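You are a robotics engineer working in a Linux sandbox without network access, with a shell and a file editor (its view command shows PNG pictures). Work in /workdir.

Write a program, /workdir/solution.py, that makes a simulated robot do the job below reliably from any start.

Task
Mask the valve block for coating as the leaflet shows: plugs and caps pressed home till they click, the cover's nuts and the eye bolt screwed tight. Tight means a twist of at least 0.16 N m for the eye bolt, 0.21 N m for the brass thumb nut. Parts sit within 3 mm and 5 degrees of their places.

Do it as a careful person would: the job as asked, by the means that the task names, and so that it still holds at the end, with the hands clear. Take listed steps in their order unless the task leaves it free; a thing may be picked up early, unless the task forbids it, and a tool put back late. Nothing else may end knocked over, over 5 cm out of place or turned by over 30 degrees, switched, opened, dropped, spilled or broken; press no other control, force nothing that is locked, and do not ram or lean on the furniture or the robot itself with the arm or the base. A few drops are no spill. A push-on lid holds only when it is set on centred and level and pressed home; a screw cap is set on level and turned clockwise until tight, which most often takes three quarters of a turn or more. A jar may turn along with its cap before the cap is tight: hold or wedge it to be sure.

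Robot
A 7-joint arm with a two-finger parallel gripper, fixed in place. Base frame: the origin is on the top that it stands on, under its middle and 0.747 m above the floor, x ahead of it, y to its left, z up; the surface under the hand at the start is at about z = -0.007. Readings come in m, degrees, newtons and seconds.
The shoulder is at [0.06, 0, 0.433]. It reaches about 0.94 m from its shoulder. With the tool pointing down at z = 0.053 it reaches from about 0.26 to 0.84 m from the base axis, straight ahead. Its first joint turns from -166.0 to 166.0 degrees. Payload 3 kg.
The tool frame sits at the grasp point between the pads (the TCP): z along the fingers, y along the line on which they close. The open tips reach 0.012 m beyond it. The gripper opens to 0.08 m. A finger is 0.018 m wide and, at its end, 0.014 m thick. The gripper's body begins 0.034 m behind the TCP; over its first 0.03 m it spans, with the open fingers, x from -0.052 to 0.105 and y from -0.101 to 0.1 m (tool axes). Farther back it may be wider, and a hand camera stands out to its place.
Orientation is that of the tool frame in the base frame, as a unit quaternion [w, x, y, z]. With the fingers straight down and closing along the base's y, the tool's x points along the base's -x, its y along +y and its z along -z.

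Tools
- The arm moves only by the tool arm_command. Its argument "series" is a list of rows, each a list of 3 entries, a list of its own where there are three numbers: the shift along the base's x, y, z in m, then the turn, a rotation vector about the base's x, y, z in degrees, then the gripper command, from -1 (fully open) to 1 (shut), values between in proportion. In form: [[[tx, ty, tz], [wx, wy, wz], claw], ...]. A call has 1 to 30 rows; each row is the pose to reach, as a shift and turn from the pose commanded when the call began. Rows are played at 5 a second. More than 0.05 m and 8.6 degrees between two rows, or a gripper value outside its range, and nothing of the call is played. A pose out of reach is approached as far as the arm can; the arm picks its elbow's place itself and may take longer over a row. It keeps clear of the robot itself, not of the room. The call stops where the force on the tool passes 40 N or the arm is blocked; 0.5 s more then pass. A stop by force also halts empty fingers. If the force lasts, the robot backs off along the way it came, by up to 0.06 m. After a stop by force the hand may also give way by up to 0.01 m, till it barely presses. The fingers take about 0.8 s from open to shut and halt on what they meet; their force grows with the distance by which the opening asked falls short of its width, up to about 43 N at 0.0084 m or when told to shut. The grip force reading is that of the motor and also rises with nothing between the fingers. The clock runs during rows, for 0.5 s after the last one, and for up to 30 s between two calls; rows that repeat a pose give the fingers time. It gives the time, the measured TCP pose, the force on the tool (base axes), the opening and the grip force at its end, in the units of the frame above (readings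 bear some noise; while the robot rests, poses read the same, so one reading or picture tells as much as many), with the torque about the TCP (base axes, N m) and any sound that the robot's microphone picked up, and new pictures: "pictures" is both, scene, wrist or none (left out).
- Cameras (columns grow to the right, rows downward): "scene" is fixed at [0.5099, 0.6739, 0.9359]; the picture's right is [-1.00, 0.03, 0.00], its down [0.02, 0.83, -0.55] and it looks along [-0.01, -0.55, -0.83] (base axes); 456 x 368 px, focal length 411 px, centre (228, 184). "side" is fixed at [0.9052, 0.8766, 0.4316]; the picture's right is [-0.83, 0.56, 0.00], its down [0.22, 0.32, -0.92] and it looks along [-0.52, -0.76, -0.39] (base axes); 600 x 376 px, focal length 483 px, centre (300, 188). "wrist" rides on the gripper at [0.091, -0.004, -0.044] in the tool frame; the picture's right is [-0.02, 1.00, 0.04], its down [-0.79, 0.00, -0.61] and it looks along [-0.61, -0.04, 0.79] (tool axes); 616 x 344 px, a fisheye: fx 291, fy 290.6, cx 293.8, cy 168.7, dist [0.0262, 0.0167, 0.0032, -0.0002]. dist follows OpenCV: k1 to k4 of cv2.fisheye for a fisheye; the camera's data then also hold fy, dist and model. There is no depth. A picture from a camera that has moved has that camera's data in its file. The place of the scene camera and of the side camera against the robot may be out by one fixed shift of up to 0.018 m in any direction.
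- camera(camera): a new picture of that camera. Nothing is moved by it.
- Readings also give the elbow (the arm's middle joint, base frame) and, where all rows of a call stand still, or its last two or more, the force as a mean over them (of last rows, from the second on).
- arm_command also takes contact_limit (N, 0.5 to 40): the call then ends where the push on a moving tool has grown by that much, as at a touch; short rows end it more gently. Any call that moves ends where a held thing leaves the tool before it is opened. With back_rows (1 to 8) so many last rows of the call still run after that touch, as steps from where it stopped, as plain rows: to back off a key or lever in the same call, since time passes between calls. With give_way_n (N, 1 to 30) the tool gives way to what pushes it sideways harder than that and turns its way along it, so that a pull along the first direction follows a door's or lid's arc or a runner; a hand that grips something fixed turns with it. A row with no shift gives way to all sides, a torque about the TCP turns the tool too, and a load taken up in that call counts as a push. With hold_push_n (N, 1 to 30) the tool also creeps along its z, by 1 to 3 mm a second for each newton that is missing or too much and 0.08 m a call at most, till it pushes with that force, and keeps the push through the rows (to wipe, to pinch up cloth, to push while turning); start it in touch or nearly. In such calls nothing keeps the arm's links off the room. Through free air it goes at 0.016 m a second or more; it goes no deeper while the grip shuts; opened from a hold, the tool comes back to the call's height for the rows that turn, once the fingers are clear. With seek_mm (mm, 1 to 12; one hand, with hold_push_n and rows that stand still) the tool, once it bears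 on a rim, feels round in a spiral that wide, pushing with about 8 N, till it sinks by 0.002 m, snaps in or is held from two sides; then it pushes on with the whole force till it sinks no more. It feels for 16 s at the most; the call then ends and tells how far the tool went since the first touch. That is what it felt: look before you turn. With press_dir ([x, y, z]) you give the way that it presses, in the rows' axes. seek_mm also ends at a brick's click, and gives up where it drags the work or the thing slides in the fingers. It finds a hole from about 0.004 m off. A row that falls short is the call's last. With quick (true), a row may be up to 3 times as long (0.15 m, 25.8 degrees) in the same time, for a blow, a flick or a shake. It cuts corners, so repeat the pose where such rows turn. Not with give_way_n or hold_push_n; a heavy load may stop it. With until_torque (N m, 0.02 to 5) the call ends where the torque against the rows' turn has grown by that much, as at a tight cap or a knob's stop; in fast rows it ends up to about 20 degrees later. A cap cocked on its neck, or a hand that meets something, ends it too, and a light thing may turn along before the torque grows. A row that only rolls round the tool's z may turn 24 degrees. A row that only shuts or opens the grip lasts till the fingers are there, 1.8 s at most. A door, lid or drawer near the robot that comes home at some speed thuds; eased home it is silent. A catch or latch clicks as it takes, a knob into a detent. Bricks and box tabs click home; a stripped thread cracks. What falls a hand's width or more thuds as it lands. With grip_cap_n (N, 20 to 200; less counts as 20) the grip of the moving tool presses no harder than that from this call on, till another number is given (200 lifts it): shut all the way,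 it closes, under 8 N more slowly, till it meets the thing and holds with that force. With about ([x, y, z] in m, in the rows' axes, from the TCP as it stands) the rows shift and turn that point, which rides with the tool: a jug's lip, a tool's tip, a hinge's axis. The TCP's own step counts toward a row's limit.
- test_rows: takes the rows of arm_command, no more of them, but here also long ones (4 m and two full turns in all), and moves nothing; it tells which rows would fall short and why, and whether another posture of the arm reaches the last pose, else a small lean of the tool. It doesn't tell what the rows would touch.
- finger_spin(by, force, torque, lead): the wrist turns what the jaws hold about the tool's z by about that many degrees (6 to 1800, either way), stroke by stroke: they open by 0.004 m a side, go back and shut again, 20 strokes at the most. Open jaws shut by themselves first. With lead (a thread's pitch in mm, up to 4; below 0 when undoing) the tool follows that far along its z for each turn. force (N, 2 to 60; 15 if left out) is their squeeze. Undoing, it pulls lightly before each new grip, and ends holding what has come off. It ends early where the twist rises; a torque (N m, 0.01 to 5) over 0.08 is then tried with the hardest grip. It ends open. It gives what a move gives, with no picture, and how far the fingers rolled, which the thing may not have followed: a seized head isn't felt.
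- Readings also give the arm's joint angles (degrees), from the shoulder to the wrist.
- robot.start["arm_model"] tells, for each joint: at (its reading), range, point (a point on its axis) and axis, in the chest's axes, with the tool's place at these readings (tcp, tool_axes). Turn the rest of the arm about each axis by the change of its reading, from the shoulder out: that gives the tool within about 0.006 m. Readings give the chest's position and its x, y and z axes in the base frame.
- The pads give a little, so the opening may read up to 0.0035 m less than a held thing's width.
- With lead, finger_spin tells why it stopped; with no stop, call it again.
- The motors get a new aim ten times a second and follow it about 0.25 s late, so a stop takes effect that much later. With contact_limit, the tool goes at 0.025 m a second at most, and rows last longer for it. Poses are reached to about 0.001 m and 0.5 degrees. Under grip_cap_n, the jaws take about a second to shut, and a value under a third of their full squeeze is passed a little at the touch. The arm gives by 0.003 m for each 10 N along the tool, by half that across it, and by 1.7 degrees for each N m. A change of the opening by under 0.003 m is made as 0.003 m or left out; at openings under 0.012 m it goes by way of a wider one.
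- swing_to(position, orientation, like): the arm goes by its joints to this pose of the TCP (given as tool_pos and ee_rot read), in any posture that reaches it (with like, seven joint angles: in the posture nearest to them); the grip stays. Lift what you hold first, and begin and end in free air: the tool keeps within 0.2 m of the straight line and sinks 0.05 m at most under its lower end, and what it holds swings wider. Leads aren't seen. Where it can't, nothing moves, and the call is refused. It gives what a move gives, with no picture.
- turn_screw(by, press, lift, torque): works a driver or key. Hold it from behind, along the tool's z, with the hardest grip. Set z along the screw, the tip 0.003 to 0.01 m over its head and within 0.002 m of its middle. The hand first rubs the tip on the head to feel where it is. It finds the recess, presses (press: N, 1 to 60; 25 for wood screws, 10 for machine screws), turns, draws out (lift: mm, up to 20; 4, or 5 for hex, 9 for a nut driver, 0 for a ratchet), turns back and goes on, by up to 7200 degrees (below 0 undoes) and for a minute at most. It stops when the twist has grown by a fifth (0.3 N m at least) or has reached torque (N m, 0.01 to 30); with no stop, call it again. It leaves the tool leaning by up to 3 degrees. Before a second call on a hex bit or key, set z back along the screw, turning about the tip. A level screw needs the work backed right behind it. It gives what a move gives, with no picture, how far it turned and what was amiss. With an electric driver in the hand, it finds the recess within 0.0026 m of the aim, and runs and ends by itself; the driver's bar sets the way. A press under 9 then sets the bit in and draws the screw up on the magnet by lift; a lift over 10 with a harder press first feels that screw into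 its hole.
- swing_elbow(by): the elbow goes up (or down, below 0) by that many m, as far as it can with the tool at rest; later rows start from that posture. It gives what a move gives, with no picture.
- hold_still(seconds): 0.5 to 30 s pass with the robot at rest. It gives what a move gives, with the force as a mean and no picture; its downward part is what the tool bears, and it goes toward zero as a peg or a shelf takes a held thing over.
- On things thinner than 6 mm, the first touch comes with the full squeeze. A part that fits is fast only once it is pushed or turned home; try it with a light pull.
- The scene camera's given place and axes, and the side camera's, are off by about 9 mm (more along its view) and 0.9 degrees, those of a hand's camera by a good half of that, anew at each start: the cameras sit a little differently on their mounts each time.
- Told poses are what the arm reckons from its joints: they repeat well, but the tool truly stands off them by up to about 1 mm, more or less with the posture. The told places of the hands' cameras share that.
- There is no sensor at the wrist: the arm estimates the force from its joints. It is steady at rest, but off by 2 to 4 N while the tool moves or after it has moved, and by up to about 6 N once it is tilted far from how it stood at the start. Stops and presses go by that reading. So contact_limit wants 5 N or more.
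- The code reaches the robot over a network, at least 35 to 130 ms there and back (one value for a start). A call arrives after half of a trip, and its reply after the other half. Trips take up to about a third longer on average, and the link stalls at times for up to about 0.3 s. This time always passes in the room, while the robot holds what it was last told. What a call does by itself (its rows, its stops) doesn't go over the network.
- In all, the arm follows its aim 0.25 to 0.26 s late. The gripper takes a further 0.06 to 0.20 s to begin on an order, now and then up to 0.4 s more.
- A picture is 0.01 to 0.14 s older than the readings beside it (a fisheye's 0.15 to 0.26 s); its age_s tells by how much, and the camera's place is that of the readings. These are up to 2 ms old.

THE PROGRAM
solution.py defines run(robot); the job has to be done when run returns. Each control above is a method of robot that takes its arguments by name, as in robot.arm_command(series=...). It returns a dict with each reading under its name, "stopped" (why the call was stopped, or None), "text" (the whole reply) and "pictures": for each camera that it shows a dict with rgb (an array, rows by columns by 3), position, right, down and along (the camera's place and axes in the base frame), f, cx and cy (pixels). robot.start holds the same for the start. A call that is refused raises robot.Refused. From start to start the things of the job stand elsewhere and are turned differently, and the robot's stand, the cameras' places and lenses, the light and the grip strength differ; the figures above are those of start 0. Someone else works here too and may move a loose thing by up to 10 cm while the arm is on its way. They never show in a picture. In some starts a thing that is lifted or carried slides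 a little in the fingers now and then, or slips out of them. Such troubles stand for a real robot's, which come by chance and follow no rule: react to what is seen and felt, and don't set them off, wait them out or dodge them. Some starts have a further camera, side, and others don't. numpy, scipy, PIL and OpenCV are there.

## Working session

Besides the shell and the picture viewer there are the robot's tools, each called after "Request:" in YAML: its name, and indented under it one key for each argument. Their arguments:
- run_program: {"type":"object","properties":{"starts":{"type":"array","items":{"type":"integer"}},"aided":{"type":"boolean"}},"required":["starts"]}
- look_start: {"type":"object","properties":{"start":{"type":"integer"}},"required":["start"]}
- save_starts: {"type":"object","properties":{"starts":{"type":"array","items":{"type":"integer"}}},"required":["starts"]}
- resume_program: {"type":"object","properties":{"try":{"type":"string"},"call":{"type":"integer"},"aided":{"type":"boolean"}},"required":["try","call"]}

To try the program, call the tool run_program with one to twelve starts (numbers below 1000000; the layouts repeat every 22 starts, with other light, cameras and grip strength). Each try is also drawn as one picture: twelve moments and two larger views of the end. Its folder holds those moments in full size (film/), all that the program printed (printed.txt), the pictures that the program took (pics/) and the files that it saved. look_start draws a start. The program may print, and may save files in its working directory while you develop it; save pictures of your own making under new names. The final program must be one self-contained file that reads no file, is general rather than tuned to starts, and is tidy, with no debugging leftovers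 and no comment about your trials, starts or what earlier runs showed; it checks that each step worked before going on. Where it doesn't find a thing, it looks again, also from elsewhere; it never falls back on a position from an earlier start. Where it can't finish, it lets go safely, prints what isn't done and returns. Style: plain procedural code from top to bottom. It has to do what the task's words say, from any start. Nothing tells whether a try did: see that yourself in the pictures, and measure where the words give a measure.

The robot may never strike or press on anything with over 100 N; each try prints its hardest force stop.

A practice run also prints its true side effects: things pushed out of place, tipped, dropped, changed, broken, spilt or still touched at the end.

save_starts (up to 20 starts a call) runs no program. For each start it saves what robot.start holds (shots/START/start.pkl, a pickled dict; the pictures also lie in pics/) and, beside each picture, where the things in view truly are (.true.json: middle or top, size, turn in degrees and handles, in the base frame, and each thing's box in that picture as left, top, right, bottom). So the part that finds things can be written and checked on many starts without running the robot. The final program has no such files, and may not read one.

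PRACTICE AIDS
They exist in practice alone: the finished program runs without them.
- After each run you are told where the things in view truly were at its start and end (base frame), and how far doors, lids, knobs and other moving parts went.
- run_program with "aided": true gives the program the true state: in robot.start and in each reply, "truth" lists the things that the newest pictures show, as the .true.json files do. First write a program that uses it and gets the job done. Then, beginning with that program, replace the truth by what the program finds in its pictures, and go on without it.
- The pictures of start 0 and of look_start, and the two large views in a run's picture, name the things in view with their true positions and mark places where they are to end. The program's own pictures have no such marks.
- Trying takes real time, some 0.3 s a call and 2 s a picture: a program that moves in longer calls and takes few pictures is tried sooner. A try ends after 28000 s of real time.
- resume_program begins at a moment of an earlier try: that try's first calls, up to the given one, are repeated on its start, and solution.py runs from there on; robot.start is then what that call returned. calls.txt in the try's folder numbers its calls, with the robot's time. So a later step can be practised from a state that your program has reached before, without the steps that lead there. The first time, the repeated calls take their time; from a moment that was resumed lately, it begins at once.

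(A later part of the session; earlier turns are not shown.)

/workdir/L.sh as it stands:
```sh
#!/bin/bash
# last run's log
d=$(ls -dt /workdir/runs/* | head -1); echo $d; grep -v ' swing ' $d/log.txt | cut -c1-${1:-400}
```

```bash
cd /workdir && ./L.sh
```

```text
/workdir/runs/014_start0
   # fit 0.9586053920413609 [0.2628 0.0567 0.0058]
   # no pick 38.0
   # no pick 42.0
   # no pick 46.0
   # no pick 50.0
   # [(np.float64(2.2), 55, np.int64(340))]
45 50.3 arm_c {'rows': (2, [0, 0, 0], 0.0, 0.33)} [0.3, 0.0479, 0.0525] F [-0.2, 1.4, -1.7] o 0.0268 0.1 joints allow a turn about the tool's z of: [140.0, -270.0]
   # refit 0.9588982516298422 [0.1193 0.4852 0.    ]
49 55.2 arm_c {'rows': (2, [-0.4, 0.3, -32.1], 0.3, 0.33)} [0.266, 0.0698, 0.0173] F [-1.2, 2.9, 0.6] o 0.0268 0.1 joints allow a turn about the tool's z of: [190.0, -230.0]
50 56.1 arm_c {'rows': (2, [0.4, 0.7, -7.9], 0.1, 0.33)} [0.2665, 0.0709, 0.0093] F [-0.8, 2.5, -0.2] o 0.0268 0.1 joints allow a turn about the tool's z of: [190.0, -230.0]
51 57.3 arm_c {'rows': (2, [0, 0, 0], 0.0, 1.0)} [0.2665, 0.0709, 0.0093] F [-0.8, 2.6, -0.2] o 0.0096 43.3 joints allow a turn about the tool's z of: [190.0, -230.0]
52 59.0 arm_c {'rows': (6, [-0.1, -0.4, 50.1], 0.1, 1.0)} [0.2661, 0.0704, 0.0594] F [-1.4, 2.1, 1.0] o 0.0096 43.0 joints allow a turn about the tool's z of: [190.0, -230.0]
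   # TRUE red masking plug [0.263, 0.056, 0.055] tilt 90 blk [ 221.4 -204.2   23.3]
   # expect [0.2627 0.0567 0.0558]
62 70.1 arm_c {'rows': (2, [-0.0, 0.3, -24.0], 0.2, 1.0)} [0.5299, 0.1034, 0.0664] F [-2.0, 0.9, -2.8] o 0.0095 43.0 joints allow a turn about the tool's z of: [290.0, -100.0]
   # TRUE red masking plug [0.527, 0.106, 0.052] tilt 1 blk [46.5 -0.2 20.3]
   # checkpoint 65
66 72.2 arm_c {'rows': (2, [0.0, 0.0, -2.0], 0.0, 1)} [0.5295, 0.1034, 0.0646] F [-2.0, 1.0, -3.3] o 0.0095 42.9 joints allow a turn about the tool's z of: [290.0, -100.0]
   # [-0.2 -0.4 14.3] [-2.   1.  -3.3]
67 73.2 arm_c {'rows': (2, [0.0, 0.0, -2.0], 0.0, 1)} [0.5298, 0.1037, 0.0626] F [-1.8, 0.3, -2.7] o 0.0095 43.1 joints allow a turn about the tool's z of: [290.0, -100.0]
   # [ 0.1 -0.1 12.3] [-1.8  0.3 -2.7]
68 74.1 arm_c {'rows': (2, [0.0, 0.0, -2.0], 0.0, 1)} [0.5296, 0.1037, 0.0606] F [-1.4, 0.8, -2.4] o 0.0095 42.9 joints allow a turn about the tool's z of: [290.0, -100.0]
   # [-0.1 -0.1 10.3] [-1.4  0.8 -2.4]
69 75.0 arm_c {'rows': (2, [0.0, 0.0, -2.0], 0.0, 1)} [0.5297, 0.1036, 0.0585] F [-0.5, 0.4, -2.3] o 0.0095 42.8 joints allow a turn about the tool's z of: [290.0, -100.0]
   # [ 0.  -0.2  8.2] [-0.5  0.4 -2.3]
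70 76.0 arm_c {'rows': (2, [0.0, 0.0, -2.0], 0.0, 1)} [0.5298, 0.1035, 0.0565] F [-1.0, 0.1, -2.6] o 0.0099 43.1 joints allow a turn about the tool's z of: [290.0, -100.0]
   # [ 0.1 -0.3  6.2] [-1.   0.1 -2.6]
71 76.9 arm_c {'rows': (2, [0.0, 0.0, -2.0], 0.0, 1)} [0.5297, 0.104, 0.0542] F [-0.5, 0.5, -2.7] o 0.01 43.2 joints allow a turn about the tool's z of: [290.0, -100.0]
   # [0.  0.2 3.9] [-0.5  0.5 -2.7]
72 77.8 arm_c {'rows': (2, [0.0, 0.0, -2.0], 0.0, 1)} [0.53, 0.104, 0.0527] F [0.0, 1.2, -0.5] o 0.01 43.0 joints allow a turn about the tool's z of: [290.0, -100.0]
   # [0.3 0.2 2.4] [ 0.   1.2 -0.5]
73 78.8 arm_c {'rows': (2, [0.0, 0.0, -2.0], 0.0, 1)} [0.5301, 0.1039, 0.0526] F [-1.6, 1.1, 4.4] o 0.01 43.2 joints allow a turn about the tool's z of: [290.0, -100.0]
   # [0.4 0.1 2.3] [-1.6  1.1  4.4]
74 79.7 arm_c {'rows': (2, [0.0, 0.0, -2.0], 0.0, 1)} [0.5303, 0.1038, 0.0524] F [-3.9, 0.7, 11.0] o 0.01 42.7 joints allow a turn about the tool's z of: [290.0, -100.0]
   # [0.6 0.  2.1] [-3.9  0.7 11. ]
75 80.7 arm_c {'rows': (2, [0.0, 0.0, -2.0], 0.0, 1)} [0.5299, 0.1036, 0.0513] F [-4.4, 0.8, 13.9] o 0.01 42.9 joints allow a turn about the tool's z of: [290.0, -100.0] heard: snap
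   # [ 0.2 -0.2  1. ] [-4.4  0.8 13.9]
76 81.6 arm_c {'rows': (2, [0.0, 0.0, -2.0], 0.0, 1)} [0.5299, 0.1036, 0.0513] F [-7.8, 0.9, 20.0] o 0.01 43.1 joints allow a turn about the tool's z of: [290.0, -100.0]
   # [ 0.2 -0.2  1. ] [-7.8  0.9 20. ]
77 82.5 arm_c {'rows': (2, [0.0, 0.0, -2.0], 0.0, 1)} [0.5298, 0.1034, 0.0508] F [-9.9, 0.2, 25.5] o 0.01 43.0 joints allow a turn about the tool's z of: [290.0, -100.0]
   # [ 0.1 -0.4  0.5] [-9.9  0.2 25.5]
   # TRUE red masking plug [0.528, 0.106, 0.037] tilt 0 blk [46.   0.7  5.3]
79 84.1 arm_c {'rows': (2, [0, 0, 0], 0.0, 0.5)} [0.5298, 0.1034, 0.0506] F [-0.3, 2.1, -2.4] o 0.0201 0.0 joints allow a turn about the tool's z of: [290.0, -100.0]
80 85.3 arm_c {'rows': (3, [-0.1, 0.4, 49.7], 0.5, 0.5)} [0.529, 0.105, 0.0915] F [0.0, 0.3, -2.4] o 0.0201 0.1 joints allow a turn about the tool's z of: [290.0, -100.0]
   # TRUE red masking plug [0.528, 0.106, 0.037] tilt 0 blk [46.   0.7  5.3]
```

```bash
cd /workdir && ls && wc -l src/*.py && cat src/a_head.py src/b_pictures.py src/c_arm.py
```

```text
L.sh
blocks.pkl
build.sh
dev0.py
dev_tail.py
devlib.py
m1.py
m2.py
m3.py
m4.py
pics
runs
sheet.py
shots
solution.py
src
start0
t1.py
t2.py
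t3.py
t4.py
t5.py
t6.py
truthlib.py
v
  112 src/a_head.py
  107 src/b_pictures.py
  113 src/c_arm.py
  126 src/d_space.py
  102 src/e_moves.py
  137 src/f_block.py
   94 src/g_around.py
  146 src/h_parts.py
  108 src/i_fit.py
   91 src/j_survey.py
   50 src/k_grasp.py
 1186 total
"""Mask the valve block: plugs, stud caps, flange cover, thumb nuts and eye bolt.

Lengths are in metres and angles in degrees. A pose is a 4 x 4 matrix in the base frame.
All that is known of the robot and the bench is kept in one record, `job`.
"""
from types import SimpleNamespace as Record

import cv2
import numpy as np
from scipy import ndimage
from scipy.optimize import least_squares, minimize
from scipy.spatial import ConvexHull
from scipy.spatial.transform import Rotation

UP = np.array([0.0, 0.0, 1.0])


class Trouble(Exception):
    """A step did not work out; the text tells what was seen or felt."""


# ---------------------------------------------------------------- geometry

def unit(v):
    v = np.asarray(v, float)
    return v / (np.linalg.norm(v, axis=-1, keepdims=True) + 1e-12)


def length(v):
    return np.linalg.norm(v, axis=-1)


def angle_between(a, b):
    return np.degrees(np.arccos(np.clip(np.sum(unit(a) * unit(b), -1), -1, 1)))


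def bearing(v):
    return np.degrees(np.arctan2(v[1], v[0]))


def wrapped(angle, period=360):
    return (angle + period / 2) % period - period / 2


def turn(axis, angle):
    """Rotation matrices about the axis 'x', 'y' or 'z'; the angle may be an array."""
    i = 'xyz'.index(axis)
    j, k = (i + 1) % 3, (i + 2) % 3
    c, s = np.cos(np.radians(angle)), np.sin(np.radians(angle))
    R = np.zeros(np.shape(angle) + (3, 3))
    R[..., i, i], R[..., j, j], R[..., k, k], R[..., k, j], R[..., j, k] = 1, c, c, s, -s
    return R


def turn_by(vector):
    return Rotation.from_rotvec(vector, degrees=True).as_matrix()


def turn_vector(R):
    return Rotation.from_matrix(R).as_rotvec(degrees=True)


def turn_onto(a, b):
    """The shortest rotation that takes direction a to direction b."""
    return turn_by(unit(np.cross(a, b)) * angle_between(a, b))


def pose(R=np.eye(3), at=(0, 0, 0)):
    T = np.zeros(np.broadcast_shapes(np.shape(R)[:-2], np.shape(at)[:-1]) + (4, 4))
    T[..., :3, :3], T[..., :3, 3], T[..., 3, 3] = R, at, 1
    return T


def shifted(T, by):
    return pose(T[..., :3, :3], T[..., :3, 3] + by)


def inverse(T):
    return np.linalg.inv(T)


def to_base(T, points):
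    return np.asarray(points) @ T[:3, :3].T + T[:3, 3]


def to_local(T, points):
    return (np.asarray(points) - T[:3, 3]) @ T[:3, :3]


def box(T, low, high):
    """A box between two corners that are given in the frame T."""
    low, high = np.array(low, float), np.array(high, float)
    return Record(T=pose(T[:3, :3], to_base(T, (low + high) / 2)), half=np.abs(high - low) / 2)


def box_distance(solid, points):
    d = np.abs(to_local(solid.T, points)) - solid.half
    return length(np.maximum(d, 0)) + np.minimum(d.max(-1), 0)


def box_skin(solid, step):
    """Points on the faces of a box, at most `step` apart."""
    ticks = [np.linspace(-1, 1, int(np.ceil(2 * h / step)) + 1) for h in solid.half]
    grid = np.stack(np.meshgrid(*ticks), -1).reshape(-1, 3)
    return to_base(solid.T, grid[np.abs(grid).max(1) == 1] * solid.half)


def tool_turn(heading, pitch=0.0, lean=0.0):
    """Tool axes. The hand camera faces `heading`; a positive pitch swings the fingers that way."""
    return turn('z', heading) @ turn('x', lean) @ turn('y', 180.0 - np.asarray(pitch))


# ---------------------------------------------------------------- pictures

def make_view(picture):
    """A picture with its lens data; `told` is the camera pose as given and `T` as corrected."""
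    axes = np.stack([picture['right'], picture['down'], picture['along']], 1)
    told = pose(Rotation.from_matrix(axes).as_matrix(), picture['position'])
    rgb = np.asarray(picture['rgb'], np.float32)
    return Record(rgb=rgb, log=np.log(cv2.GaussianBlur(rgb, (0, 0), 0.6) + 8), told=told, T=told,
                  focal=np.array([picture['f'], picture.get('fy', picture['f'])]),
                  centre=np.array([picture['cx'], picture['cy']]) - 0.5,
                  fisheye=picture['dist'] if picture.get('model') == 'fisheye' else None,
                  free=np.ones(rgb.shape[:2], np.float32))


def lens_radius(view, off_axis):
    if view.fisheye is None:
        return np.tan(np.minimum(off_axis, 1.5))
    return off_axis * np.polyval(np.r_[view.fisheye[::-1], 1], np.minimum(off_axis, 1.5) ** 2)


def project(view, points):
    """The pixels (column, row) at which points of the base frame are seen."""
    c = to_local(view.T, points)
    across = length(c[..., :2]) + 1e-12
    gain = lens_radius(view, np.arctan2(across, c[..., 2])) / across
    return view.centre + view.focal * c[..., :2] * gain[..., None]


def rays(view, pixels):
    """The directions in the base frame along which pixels look."""
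    flat = (np.asarray(pixels, float) - view.centre) / view.focal
    table = np.linspace(0, 1.5, 1500)
    off_axis = np.interp(length(flat), lens_radius(view, table), table)[..., None]
    return np.concatenate([unit(flat) * np.sin(off_axis), np.cos(off_axis)], -1) @ view.T[:3, :3].T


def on_level(view, pixels, z):
    """Where the rays of pixels meet the level plane at height z."""
    d = rays(view, pixels)
    return view.T[:3, 3] + d * (z - view.T[2, 3]) / np.minimum(d[..., 2:], -1e-3)


def sample(image, pixels):
    """Interpolated values of an image at pixels; zero outside it."""
    flat = np.asarray(pixels, np.float32).reshape(-1, 2)
    padded = np.pad(flat, ((0, -len(flat) % 256 + 256), (0, 0))).reshape(-1, 256, 2)
    values = cv2.remap(image, padded, None, cv2.INTER_LINEAR)
    return values.reshape((-1,) + image.shape[2:])[:len(flat)].reshape(np.shape(pixels)[:-1] + image.shape[2:])


def outline_mask(view, clouds, grow=0):
    """The pixels that convex bodies cover, each given as a cloud of points."""
    mask = np.zeros(view.rgb.shape[:2], np.uint8)
    for cloud in clouds:
        pixels = np.clip(project(view, cloud), -2000, 2000)
        cv2.fillConvexPoly(mask, cv2.convexHull(np.round(pixels * 8).astype(np.int32)), 1, shift=3)
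    return grown(mask, grow)


def grown(mask, by):
    disc = cv2.getStructuringElement(cv2.MORPH_ELLIPSE, (2 * abs(by) + 1,) * 2)
    return (cv2.dilate if by > 0 else cv2.erode)(mask.astype(np.uint8), disc) > 0


def blank_hand(view, mount, opening, margin):
    """Marks what the hand hides from its own camera, and the dark corners of the lens."""
    tool = view.T @ inverse(mount)
    clouds = [(box_skin(solid, 0.02) + [0, opening / 2, 0]) * [1, side, 1]
              for solid in FINGER for side in (1, -1)]
    clouds += [np.vstack(clouds[i:i + 3:2]) for i in (2, 3)]
    clouds += [box_skin(box(pose(), (-0.02, y, -0.06), (0.02, y + 0.021, -0.034)), 0.05)
               for y in np.arange(-0.104, 0.1, 0.021)]
    columns, rows = np.meshgrid(np.arange(view.rgb.shape[1]), np.arange(view.rgb.shape[0]))
    outer = length((np.stack([columns, rows], -1) - view.centre) / view.focal) > 0.98
    hidden = outline_mask(view, [to_base(tool, cloud) for cloud in clouds], margin)
    view.free = (~hidden & ~outer).astype(np.float32)


def level_grid(middle, reach, step):
    """A square of points around `middle`; its columns run along x and its rows along y."""
    ticks = np.arange(-round(reach / step), round(reach / step) + 1) * step
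    x, y = np.meshgrid(ticks, ticks)
    return np.stack([x, y, 0 * x], -1) + middle


def from_above(view, grid):
    """The picture laid onto a level grid (log colours), and how well each point of it is seen."""
    pixels = project(view, grid)
    sight = view.T[:3, 3] - grid
    weight = grown(sample(view.free, pixels) > 0.99, -2) * (sight[..., 2] / length(sight) ** 2) ** 2
    return sample(view.log, pixels), weight.astype(np.float32)


def blurred(image, sigma):
    return cv2.GaussianBlur(image, (0, 0), sigma)


def tint(log):
    """Colour without brightness."""
    return log - log.mean(-1, keepdims=True)


def circle(radius, count=32):
    angles = np.linspace(0, 2 * np.pi, count, endpoint=False)
    return radius * np.stack([np.cos(angles), np.sin(angles), 0 * angles], -1)


# ---------------------------------------------------------------- the arm's shape and postures

SHOULDER = np.array([0.06, 0, 0.433])
UPPER_ARM = np.array([0.0825, 0, 0.316])
FOREARM = np.array([-0.0825, 0, 0.384])
WRIST_TO_TCP = np.array([-0.088, 0, 0.207])
FULL_OPENING = 0.08
TIP = 0.012

STAND = [box(pose(), (-0.22, -0.135, 0.065), (0.148, 0.23, 0.103)),
         box(pose(), (-0.1, -0.1, -0.02), (0.11, 0.1, 0.07)),
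         box(pose(), (-0.08, -0.08, 0.1), (0.135, 0.08, 0.25)),
         box(pose(), (-0.2, 0.14, 0.1), (-0.12, 0.22, 1.3))]
COLUMN = box(pose(), (-0.01, -0.07, 0.2), (0.13, 0.07, 0.5))
HAND = [box(pose(), (-0.018, -0.101, -0.05), (0.018, 0.101, -0.034)),
        box(pose(), (-0.022, -0.104, -0.075), (0.022, 0.101, -0.045)),
        box(pose(), (-0.03, -0.104, -0.105), (0.03, 0.101, -0.075)),
        box(pose(), (-0.036, -0.095, -0.145), (0.036, 0.085, -0.105)),
        box(pose(), (-0.052, -0.016, -0.08), (-0.028, 0.016, -0.045)),
        box(pose(turn('y', -35), (0.088, 0, -0.066)), (-0.013, -0.018, -0.013), (0.013, 0.018, 0.013)),
        box(pose(turn('y', -25), (0.055, 0, -0.082)), (-0.03, -0.01, -0.006), (0.03, 0.01, 0.006))]
FINGER = [box(pose(), (-0.009, 0, -0.008), (0.009, 0.014, TIP)),
          box(pose(), (-0.0095, 0.008, -0.014), (0.0095, 0.02, -0.008)),
          box(pose(), (-0.0105, 0.011, -0.034), (0.0105, 0.026, -0.016))]
HAND_SKIN = np.vstack([box_skin(solid, 0.009) for solid in HAND])
FINGER_SKIN = np.vstack([box_skin(solid, 0.005) for solid in FINGER])


def finger_skin(opening):
    finger = FINGER_SKIN + [0, opening / 2, 0]
    return np.vstack([finger, finger * [1, -1, 1]])


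def arm_chain(q):
    """The tool's pose at joint angles q, and balls (middles, radii) that enclose the links."""
    R3 = turn('z', q[0]) @ turn('y', q[1]) @ turn('z', q[2])
    R4 = R3 @ turn('y', q[3])
    R5 = R4 @ turn('z', q[4])
    R6 = R5 @ turn('y', q[5])
    elbow = SHOULDER + R3 @ UPPER_ARM
    wrist = elbow + R4 @ FOREARM
    on_forearm = np.array([[0, 0, -0.3, 0.068], [0, 0, -0.23, 0.066], [0, 0.05, -0.16, 0.055],
                           [0, 0.075, -0.09, 0.045], [0, 0.075, -0.01, 0.062], [0, 0.01, 0, 0.066]])
    on_wrist = np.array([[-0.045, 0, 0, 0.062], [-0.088, 0, -0.03, 0.06], [-0.088, 0, 0.01, 0.056],
                         [-0.088, 0, 0.05, 0.052], [-0.088, 0, 0.085, 0.05]])
    middles = np.vstack([elbow, wrist + on_forearm[:, :3] @ R5.T, wrist + on_wrist[:, :3] @ R6.T])
    radii = np.r_[0.115, on_forearm[:, 3], on_wrist[:, 3]]
    return pose(R6 @ turn('z', q[6]), wrist + R6 @ WRIST_TO_TCP), middles, radii


def postures(job, poses):
    """Joint angles that reach the poses, with the last joint tried in steps: (pose's index, angles)."""
    steps = np.arange(job.limits[6, 0] + 5, job.limits[6, 1] - 4, 3.0)
    index, q7 = np.repeat(np.arange(len(poses)), len(steps)), np.tile(steps, len(poses))
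    R6 = poses[index, :3, :3] @ turn('z', -q7)
    back = np.einsum('nji,nj->ni', R6, SHOULDER - poses[index, :3, 3]) + WRIST_TO_TCP
    a, b = length(UPPER_ARM), length(FOREARM)
    cosine = (length(back) ** 2 - a * a - b * b) / (2 * a * b)
    q4 = angle_between(UPPER_ARM, FOREARM) + np.degrees(np.arccos(np.clip(cosine, -1, 1)))
    span = -(turn('y', -q4) @ UPPER_ARM + FOREARM)
    sine = -back[:, 1] / span[:, 0]
    twice = np.repeat(np.flatnonzero((cosine < 0.985) & (np.abs(sine) < 1)), 2)
    index, q7, q4, R6, back, span = (v[twice] for v in (index, q7, q4, R6, back, span))
    q5 = np.degrees(np.arcsin(sine[twice]))
    q5[1::2] = wrapped(180 - q5[1::2])
    q6 = wrapped(np.degrees(np.arctan2(np.cos(np.radians(q5)) * span[:, 0], span[:, 2])
                            - np.arctan2(back[:, 0], back[:, 2])))
    R3 = R6 @ turn('y', -q6) @ turn('z', -q5) @ turn('y', -q4)
    q1 = np.degrees(np.arctan2(R3[:, 1, 2], R3[:, 0, 2]))
    q2 = np.degrees(np.arccos(np.clip(R3[:, 2, 2], -1, 1)))
    q3 = np.degrees(np.arctan2(R3[:, 2, 1], -R3[:, 2, 0]))
    q = np.vstack([np.c_[q1, q2, q3, q4, q5, q6, q7],
                   np.c_[wrapped(q1 + 180), -q2, wrapped(q3 + 180), q4, q5, q6, q7]])
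    good = (joint_room(job, q).min(1) > 4) & (np.abs(q[:, 2]) < 100)
    return np.tile(index, 2)[good], q[good]


def joint_room(job, q):
    return np.minimum(q - job.limits[:, 0], job.limits[:, 1] - q)


def strain(job, q):
    """How awkward postures are: near their limits, twisted, stretched, or far from the present one."""
    cramped = (np.maximum(1 - joint_room(job, q) / 22, 0) ** 2).sum(-1)
    twisted = (q[..., 2] / 70) ** 2 + 0.5 * (q[..., 4] / 120) ** 2
    stretched = np.maximum(1 - (q[..., 3] - 35) / 25, 0) ** 2
    far = np.abs(q - job.q) @ [1, 1, 1, 1, 0.6, 0.6, 0.5] / 400
    return 1.5 * cramped + twisted + stretched + far


def nearest_posture(job, T, q):
    """The posture for a pose that the arm reaches smoothly from q, or None."""
    _, found = postures(job, T[None])
    if len(found) == 0:
        return None
    best = found[np.argmin(length(found - q))]
    return best if np.abs(best - q).max() < 35 else None


def raised(job, q, by):
    """A posture close to q with the TCP shifted by a vector; the tool may turn a little."""
    goal = arm_chain(q)[0][:3, 3] + by
    for _ in range(4):
        T = arm_chain(q)[0]
        moved = [arm_chain(q + step)[0] for step in np.eye(7)]
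        J = np.array([np.r_[M[:3, 3] - T[:3, 3], 0.001 * turn_vector(M[:3, :3] @ T[:3, :3].T)]
                      for M in moved]).T
        q = q + J.T @ np.linalg.solve(J @ J.T + 3e-7 * np.eye(6), np.r_[goal - T[:3, 3], 0, 0, 0])
        q = np.clip(q, job.limits[:, 0] + 5, job.limits[:, 1] - 5)
        q[3] = max(q[3], 40)
    return q
```

```bash
cd /workdir && cat src/d_space.py src/e_moves.py src/f_block.py
```

```text
# ---------------------------------------------------------------- free space

WIDE_OPEN = 0.03
WALL_GAP = 0.14


def padded(solid, by):
    return Record(T=solid.T, half=solid.half + by)


def extend_room(job, points):
    """Walls are taken to be at least WALL_GAP beyond the hull of all that is known to be in the room."""
    job.room = ConvexHull(np.vstack([job.room.points, np.reshape(points, (-1, 3))[:, :2]]))


def wall_distance(job, points):
    sides = job.room.equations
    return WALL_GAP - (points[..., :2] @ sides[:, :2].T + sides[:, 2]).max(-1)


def furniture(job):
    """The large things that both the arm and the hand have to keep clear of."""
    solids = [padded(solid, 0.005) for solid in STAND]
    if job.leaflet is None:
        return solids + [box(pose(), (-1, -1, 0), (1.2, 1, 0.29))]
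    solids += [block_body(job), padded(job.leaflet, 0.015)]
    return solids + ([padded(job.holder, 0.003)] if job.holder else [])


def obstacles(job, without=None):
    """All boxes that the hand has to keep clear of."""
    if job.leaflet is None:
        return furniture(job)
    parts = [solid for part in job.parts if part is not without and part is not job.held
             for solid in part_boxes(job, part)]
    return furniture(job) + block_fittings(job) + parts


def hand_clearance(job, T, opening, solids):
    """How far the hand stays from the boxes, and all but its fingers from the bench and the walls."""
    fingers = to_base(T, finger_skin(opening))
    body = to_base(T, HAND_SKIN)
    least = min(WIDE_OPEN, body[:, 2].min() - job.bench, wall_distance(job, body[::7]).min())
    for points, reach, spare in ((fingers, 0.04 + opening / 2, 0), (body, 0.13, 0.002)):
        middle, lowest = points.mean(0), points[:, 2].min()
        for solid in solids + [COLUMN]:
            top = solid.T[2, 3] + np.abs(solid.T[2, :3]) @ solid.half
            if top > lowest - least - spare and box_distance(solid, middle) < reach + least:
                near = points[points[:, 2] <= top + least + spare]
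                least = min(least, box_distance(solid, near).min() - spare)
                if least < -0.01:
                    return least
    return least


def arm_clearance(job, q):
    _, middles, radii = arm_chain(q)
    gaps = [box_distance(solid, middles) - radii for solid in furniture(job)]
    gaps += [middles[:, 2] - radii - job.bench - 0.025, wall_distance(job, middles) - radii + 0.015,
             (box_distance(COLUMN, middles) - radii)[4:]]
    return min(WIDE_OPEN, np.concatenate(gaps).min())


def clearance(job, q, solids):
    """The least gap that the arm, the hand and what it holds leave in a posture."""
    T = arm_chain(q)[0]
    gaps = [arm_clearance(job, q), hand_clearance(job, T, job.opening, solids), T[2, 3] - 0.016 - job.bench]
    if job.held:
        load = to_base(T @ job.in_hand, np.vstack(shape(job, job.held.kind))[::3])
        gaps += [load[:, 2].min() - job.bench] + [box_distance(solid, load).min() for solid in solids]
    return min(gaps)


def best_posture(job, poses, costs, fits=lambda index, q: True):
    """The cheapest of the poses that the arm reaches and that `fits`: (its index, posture, cost) or None."""
    index, q = postures(job, poses)
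    cost = np.asarray(costs)[index] + strain(job, q)
    tried = np.zeros(len(poses), int)
    for k in np.argsort(cost):
        if tried[index[k]] < 4:
            tried[index[k]] += 1
            if arm_clearance(job, q[k]) > 0.008:
                if fits(index[k], q[k]):
                    return index[k], q[k], cost[k]
                tried[index[k]] = 4
    return None


def leg_is_clear(job, a, b, solids):
    """Whether the joints can go straight from a to b; gaps may be as narrow as at the leg's ends."""
    ends = [(arm_chain(q)[0][:3, 3], clearance(job, q, solids)) for q in (a, b)]
    count = int(np.abs(b - a) @ [0.8, 0.8, 0.7, 0.6, 0.25, 0.25, 0.15]) + 3
    for share in sorted(np.linspace(0, 1, count)[1:-1], key=lambda s: s * 7 % 1):
        q = a + share * (b - a)
        at = arm_chain(q)[0][:3, 3]
        needed = min([0.02] + [gap - 0.002 + 0.1 * length(at - end) for end, gap in ends])
        if clearance(job, q, solids) < needed:
            return False
    return True


def route(job, goal):
    """Postures that lead from the present one to `goal` through free space, or None."""
    solids = obstacles(job)
    heights = [arm_chain(q)[0][2, 3] for q in (job.q, goal)]

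    def is_clear(stops):
        return (all(clearance(job, q, solids) > 0.012 for q in stops)
                and all(leg_is_clear(job, a, b, solids) for a, b in zip([job.q] + stops, stops + [goal])))

    if is_clear([]):
        return [goal]
    lifts = [[raised(job, q, UP * max(level - z, 0)) for q, z in zip((job.q, goal), heights)]
             for level in (0.11, 0.17, 0.24, 0.34)]
    ways = list(lifts)
    for first, last in lifts:
        for azimuth in ((first[0] + last[0]) / 2, bearing(job.middle)):
            homes = [np.array([azimuth, 5, 0, 142, 0, 33, q7]) for q7 in (first[6], last[6])]
            ways += [[first, np.mean(homes, 0), last], [first, *homes, last]]
    for stops in ways:
        stops = [q for q in stops if min(np.abs(q - job.q).max(), np.abs(q - goal).max()) > 1]
        if stops and is_clear(stops):
            return stops + [goal]
    return None


# ---------------------------------------------------------------- moving and looking

def take_readings(job, reply):
    w, x, y, z = reply['ee_rot']
    job.tool = pose(Rotation.from_quat([x, y, z, w]).as_matrix(), reply['tool_pos'])
    job.q, job.opening = np.array(reply['joint angles'], float), reply['opening']
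    job.force = np.array(reply['wrist_force'], float)


def call(job, control, **arguments):
    """Works one control of the robot and takes over its readings."""
    try:
        reply = getattr(job.robot, control)(**arguments)
    except job.robot.Refused as refusal:
        raise Trouble(f'the robot refused {control}: {refusal}') from refusal
    take_readings(job, reply)
    return reply


def move(job, T, step=0.02, rest=0, **options):
    """Takes the tool straight to a pose, `step` in each row, and stays there for `rest` rows."""
    shift, spin = T[:3, 3] - job.tool[:3, 3], turn_vector(T[:3, :3] @ job.tool[:3, :3].T)
    count = min(int(max(length(shift) / step, length(spin) / 6)) + 1, 30 - rest)
    shares = np.minimum(np.arange(1, count + rest + 1) / count, 1)
    rows = [[(share * shift).tolist(), (share * spin).tolist(), job.claw] for share in shares]
    return call(job, 'arm_command', series=rows, **options)


def move_freely(job, T, step=0.02):
    reply = move(job, T, step)
    if reply['stopped'] or length(T[:3, 3] - job.tool[:3, 3]) > 0.004:
        raise Trouble(f'a move ended short: {reply["stopped"]}')


def stay(job, rows, **options):
    return call(job, 'arm_command', series=[[[0, 0, 0], [0, 0, 0], job.claw]] * rows, **options)


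def set_fingers(job, opening):
    job.claw = float(np.clip(1 - 2 * opening / FULL_OPENING, -1, 1))
    return stay(job, 2)


def swing(job, q, T=None):
    """Takes the joints straight to a posture, in parts where the tool would swing wide."""
    line = np.array([arm_chain(job.q + share * (q - job.q))[0][:3, 3] for share in np.linspace(0, 1, 9)])
    wide = length(line - np.linspace(line[0], line[-1], 9)).max() > 0.14
    if wide or line[:, 2].min() < line[[0, -1], 2].min() - 0.035:
        swing(job, (job.q + q) / 2)
    T = arm_chain(q)[0] if T is None else T
    x, y, z, w = Rotation.from_matrix(T[:3, :3]).as_quat().tolist()
    reply = call(job, 'swing_to', position=T[:3, 3].tolist(), orientation=[w, x, y, z], like=q.tolist())
    if reply['stopped']:
        raise Trouble(f'a swing ended short: {reply["stopped"]}')


def travel(job, T, q):
    """Takes the tool through free space to a pose, in the posture q."""
    stops = route(job, q)
    if stops is None:
        raise Trouble('no free way leads there')
    for stop in stops[:-1]:
        swing(job, stop)
    swing(job, q, T)


def look(job):
    """A picture from the hand camera, once the arm has come to rest."""
    call(job, 'hold_still', seconds=0.5)
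    view = make_view(job.robot.camera(camera='wrist')['pictures']['wrist'])
    view.T = view.told @ job.camera_fix
    blank_hand(view, job.mount @ job.camera_fix, job.opening, 5 if job.calibrated else 25)
    return view


def in_sight(eye, point, solids):
    line = point + unit(eye - point) * np.arange(0.012, length(eye - point), 0.006)[:, None]
    return all(box_distance(solid, line).min() > 0.004 for solid in solids)


def look_at(job, point, distance, from_side=UP, facing=None):
    """Looks at a point from about that far and, as nearly as the arm can, from the given side."""
    mount, solids = job.mount @ job.camera_fix, obstacles(job)
    heading, pitch, lean, rise, far = (v.ravel() for v in np.meshgrid(
        np.arange(0, 360, 20.0), [-60, -40, -20, 0, 20], [-20, 0, 20], [-0.2, 0.05], [1, 1.4, 2], indexing='ij'))
    R = tool_turn(heading, pitch, lean)
    sight = np.einsum('nij,nj->ni', R @ mount[:3, :3], unit(np.c_[0 * rise, rise, 0 * rise + 1]))
    eyes = point - sight * distance * far[:, None]
    poses = pose(R, eyes - R @ mount[:3, 3])
    costs = (angle_between(-sight, from_side) / 25) ** 2 + 3 * (far - 1) + np.abs(lean) / 150
    if facing is not None:
        costs += (wrapped(heading - facing) / 40) ** 2
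    chosen = np.argsort(costs)[:600]
    screens = [solid for solid in (job.leaflet, job.holder, *STAND) if solid]
    found = best_posture(job, poses[chosen], costs[chosen], lambda i, q: (
        in_sight(eyes[chosen[i]], point, screens) and clearance(job, q, solids) > 0.02))
    if found is None:
        raise Trouble('there is no place to look from')
    travel(job, poses[chosen[found[0]]], found[1])
    return look(job)


# ---------------------------------------------------------------- the valve block

# The block's frame lies in the middle of its top, x along it and away from the flange.
# All sizes of the kit are for a block 0.26 m long; job.size tells how much larger this one is.
BLOCK = np.array([0.26, 0.119, 0.0385])
HOLES = [('red', 0.0463, 0, 0.0100), ('red', 0.1124, 0, 0.0100),
         ('blue', 0.0132, 0, 0.0071), ('blue', 0.0463, 0.0389, 0.0071), ('blue', 0.0793, -0.0389, 0.0071),
         ('green', 0.0793, 0, 0.005), ('green', 0.0463, -0.0389, 0.005),
         ('eye bolt', -0.0296, 0.0038, 0.0045),
         ('open', -0.0296, -0.0408, 0.0071), ('open', 0.0793, 0.0389, 0.0071)]
STUDS = [('cap', x, y, 0.004, 0.0198) for x in (0.0132, 0.1123) for y in (0.0408, -0.0408)]
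STUDS += [('nut', -0.0975, y, 0.003, 0.0303) for y in (0.035, -0.035)]
FLANGE = ((-0.119, -0.0486, 0), (-0.0755, 0.0486, 0.0039))


def merged_map(views, grid, measure):
    """A measure of the pictures laid onto a level grid, averaged over the views."""
    total, weights = 0, 1.0
    for view in views:
        log, weight = from_above(view, grid)
        total, weights = total + measure(log) * weight[..., None], weights + weight[..., None]
    return (total / weights).astype(np.float32)


def pattern_sum(image, offsets, step):
    """For each cell of a level grid, the mean of the image at the given offsets from it."""
    cells = np.round(offsets[:, :2] / step).astype(int)
    pad = np.abs(cells).max()
    padded, (rows, columns) = np.pad(image, pad), image.shape
    return sum(padded[pad + y:pad + y + rows, pad + x:pad + x + columns] for x, y in cells) / len(cells)


def find_block(view, middle, reach):
    """The block as a grey slab with its pattern of dark holes: (score, pose, size)."""
    step = 0.003
    grid = level_grid(middle, reach, step)
    log, weight = from_above(view, grid)
    seen = weight > 0
    if seen.mean() < 0.05:
        return 0, pose(), 1
    light, blue = log.mean(-1), blurred(log[..., 2] - log[..., 0], 1)
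    dark = seen * np.clip((blurred(light, 3.5) - blurred(light, 1)) / 0.2, 0, 1)
    grey = seen * np.clip((blue - np.percentile(blue[seen], 25) - 0.06) / 0.12, 0, 1)
    holes = np.array([[x, y, 0] for _, x, y, _ in HOLES])
    plain = np.array([[x, y, 0] for x in (-0.058, -0.008) for y in (-0.04, -0.02, 0.02, 0.04)])
    rim = np.array([[x, y, 0] for x in (-1, -0.5, 0, 0.5, 1) for y in (-1, 0, 1) if abs(x) == 1 or y])
    layers = ((dark, holes), (dark, plain), (grey, rim * [0.118, 0.05, 0]), (grey, rim * [0.155, 0.085, 0]))
    best = (0, pose(), 1)
    for size in (0.94, 0.98, 1.02, 1.06, 1.1):
        for yaw in np.arange(0, 360, 3):
            R = turn('z', yaw)
            spots, flat, inside, outside = (pattern_sum(image, size * at @ R.T, step) for image, at in layers)
            score = (spots - flat) * np.maximum(inside - outside, 0)
            if score.max() > best[0]:
                best = (score.max(), pose(R, grid.reshape(-1, 3)[score.argmax()]), size)
    return best


def peak_offsets(strength):
    """The place (in cells, interpolated) and height of the highest value in each row."""
    rows = np.arange(len(strength))
    at = strength[:, 1:-1].argmax(1) + 1
    before, top, after = (strength[rows, at + k] for k in (-1, 0, 1))
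    return at + np.clip(0.5 * (before - after) / np.minimum(before - 2 * top + after, -1e-9), -1, 1), top


def measure_hole(view, middle, radius, search):
    """The middle of a dark round hole in a level face near `middle`, or None where none is seen."""
    pixel = length(middle - view.T[:3, 3]) / view.focal[0]
    light, spokes = np.sqrt(view.rgb.mean(-1)), circle(1, 40)
    if sample(view.free, project(view, middle + spokes * radius * 1.2)).min() < 0.99:
        return None
    trials = level_grid(middle, search, max(pixel * 0.7, search / 10)).reshape(-1, 1, 3)
    outside, inside = (sample(light, project(view, trials + spokes[::2] * (radius + k * pixel))) for k in (1.2, -1.2))
    middle = trials[np.tanh(outside - inside).mean(1).argmax(), 0]
    across = np.arange(-12, 13) * pixel / 4
    for _ in range(2):
        profiles = sample(light, project(view, middle + spokes[:, None] * (radius + across)[:, None]))
        at, slope = peak_offsets(ndimage.gaussian_filter1d(profiles, 2.5, axis=1, order=1))
        found = across[0] + at * pixel / 4
        design, weight = np.c_[spokes[:, :2], np.ones(len(spokes))], np.clip(slope / 0.06, 0.01, 1)
        misfit = np.zeros(len(spokes))
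        for _ in range(5):
            w = weight / (1 + (misfit / (0.5 * pixel)) ** 2)
            fit = np.linalg.lstsq(design * w[:, None], found * w, rcond=None)[0]
            misfit = design @ fit - found
        middle = middle + [fit[0], fit[1], 0]
    round_enough = np.mean((np.abs(misfit) < 0.7 * pixel) & (slope > 0.025)) > 0.7
    return middle if round_enough and abs(fit[2]) < 0.06 * radius + 0.6 * pixel else None


def sight_holes(job, view, search, block=None):
    """The empty holes that a view shows: rows of (x, y, z in the block's frame, column, row)."""
    block = job.block if block is None else block
    rows = []
    for number, (_, x, y, radius) in enumerate(HOLES):
        if number not in job.filled:
            middle = measure_hole(view, to_base(block, job.size * np.array([x, y, 0])), job.size * radius, search)
            if middle is not None:
                rows.append(np.r_[x, y, 0, project(view, middle)])
    return np.reshape(rows, (-1, 5))


def calibrate(job, views):
    """Finds from the holes sighted in several views where the block stands, how large it is, and
    how the hand camera truly sits. Gives the typical misfit in pixels."""
    def adopt(p):
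        job.camera_fix = pose(turn_by(p[:3]), p[3:6] / 1000)
        job.block, job.size = pose(turn('z', p[6]), p[7:10] / 1000), p[10] / 100
        job.bench = job.block[2, 3] - job.size * BLOCK[2]
        for view in views:
            view.T = view.told @ job.camera_fix

    def misfits(p):
        adopt(p)
        seen = [(project(view, to_base(job.block, job.size * view.holes[:, :3])) - view.holes[:, 3:]).ravel()
                for view in views]
        expected = np.r_[p[:3] / 0.6, p[3:6] / 5, (job.bench + 0.005) / 0.008, (job.size - 1.02) / 0.08]
        return np.concatenate(seen + [0.2 * expected])

    start = np.r_[turn_vector(job.camera_fix[:3, :3]), 1000 * job.camera_fix[:3, 3],
                  bearing(job.block[:, 0]), 1000 * job.block[:3, 3], 100 * job.size]
    fit = least_squares(misfits, start, loss='soft_l1', f_scale=0.4)
    fit = least_squares(misfits, fit.x, loss='cauchy', f_scale=0.5)
    return np.median(np.abs(misfits(fit.x)))


def block_body(job):
    return box(job.block, job.size * BLOCK * [-0.5, -0.5, -1], job.size * BLOCK * [0.5, 0.5, 0])


def block_fittings(job):
    """Boxes around the studs and the flange."""
    corners = [((x - radius, y - radius, 0), (x + radius, y + radius, top)) for _, x, y, radius, top in STUDS]
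    return [box(job.block, *job.size * np.array(pair)) for pair in corners + [FLANGE]]
```

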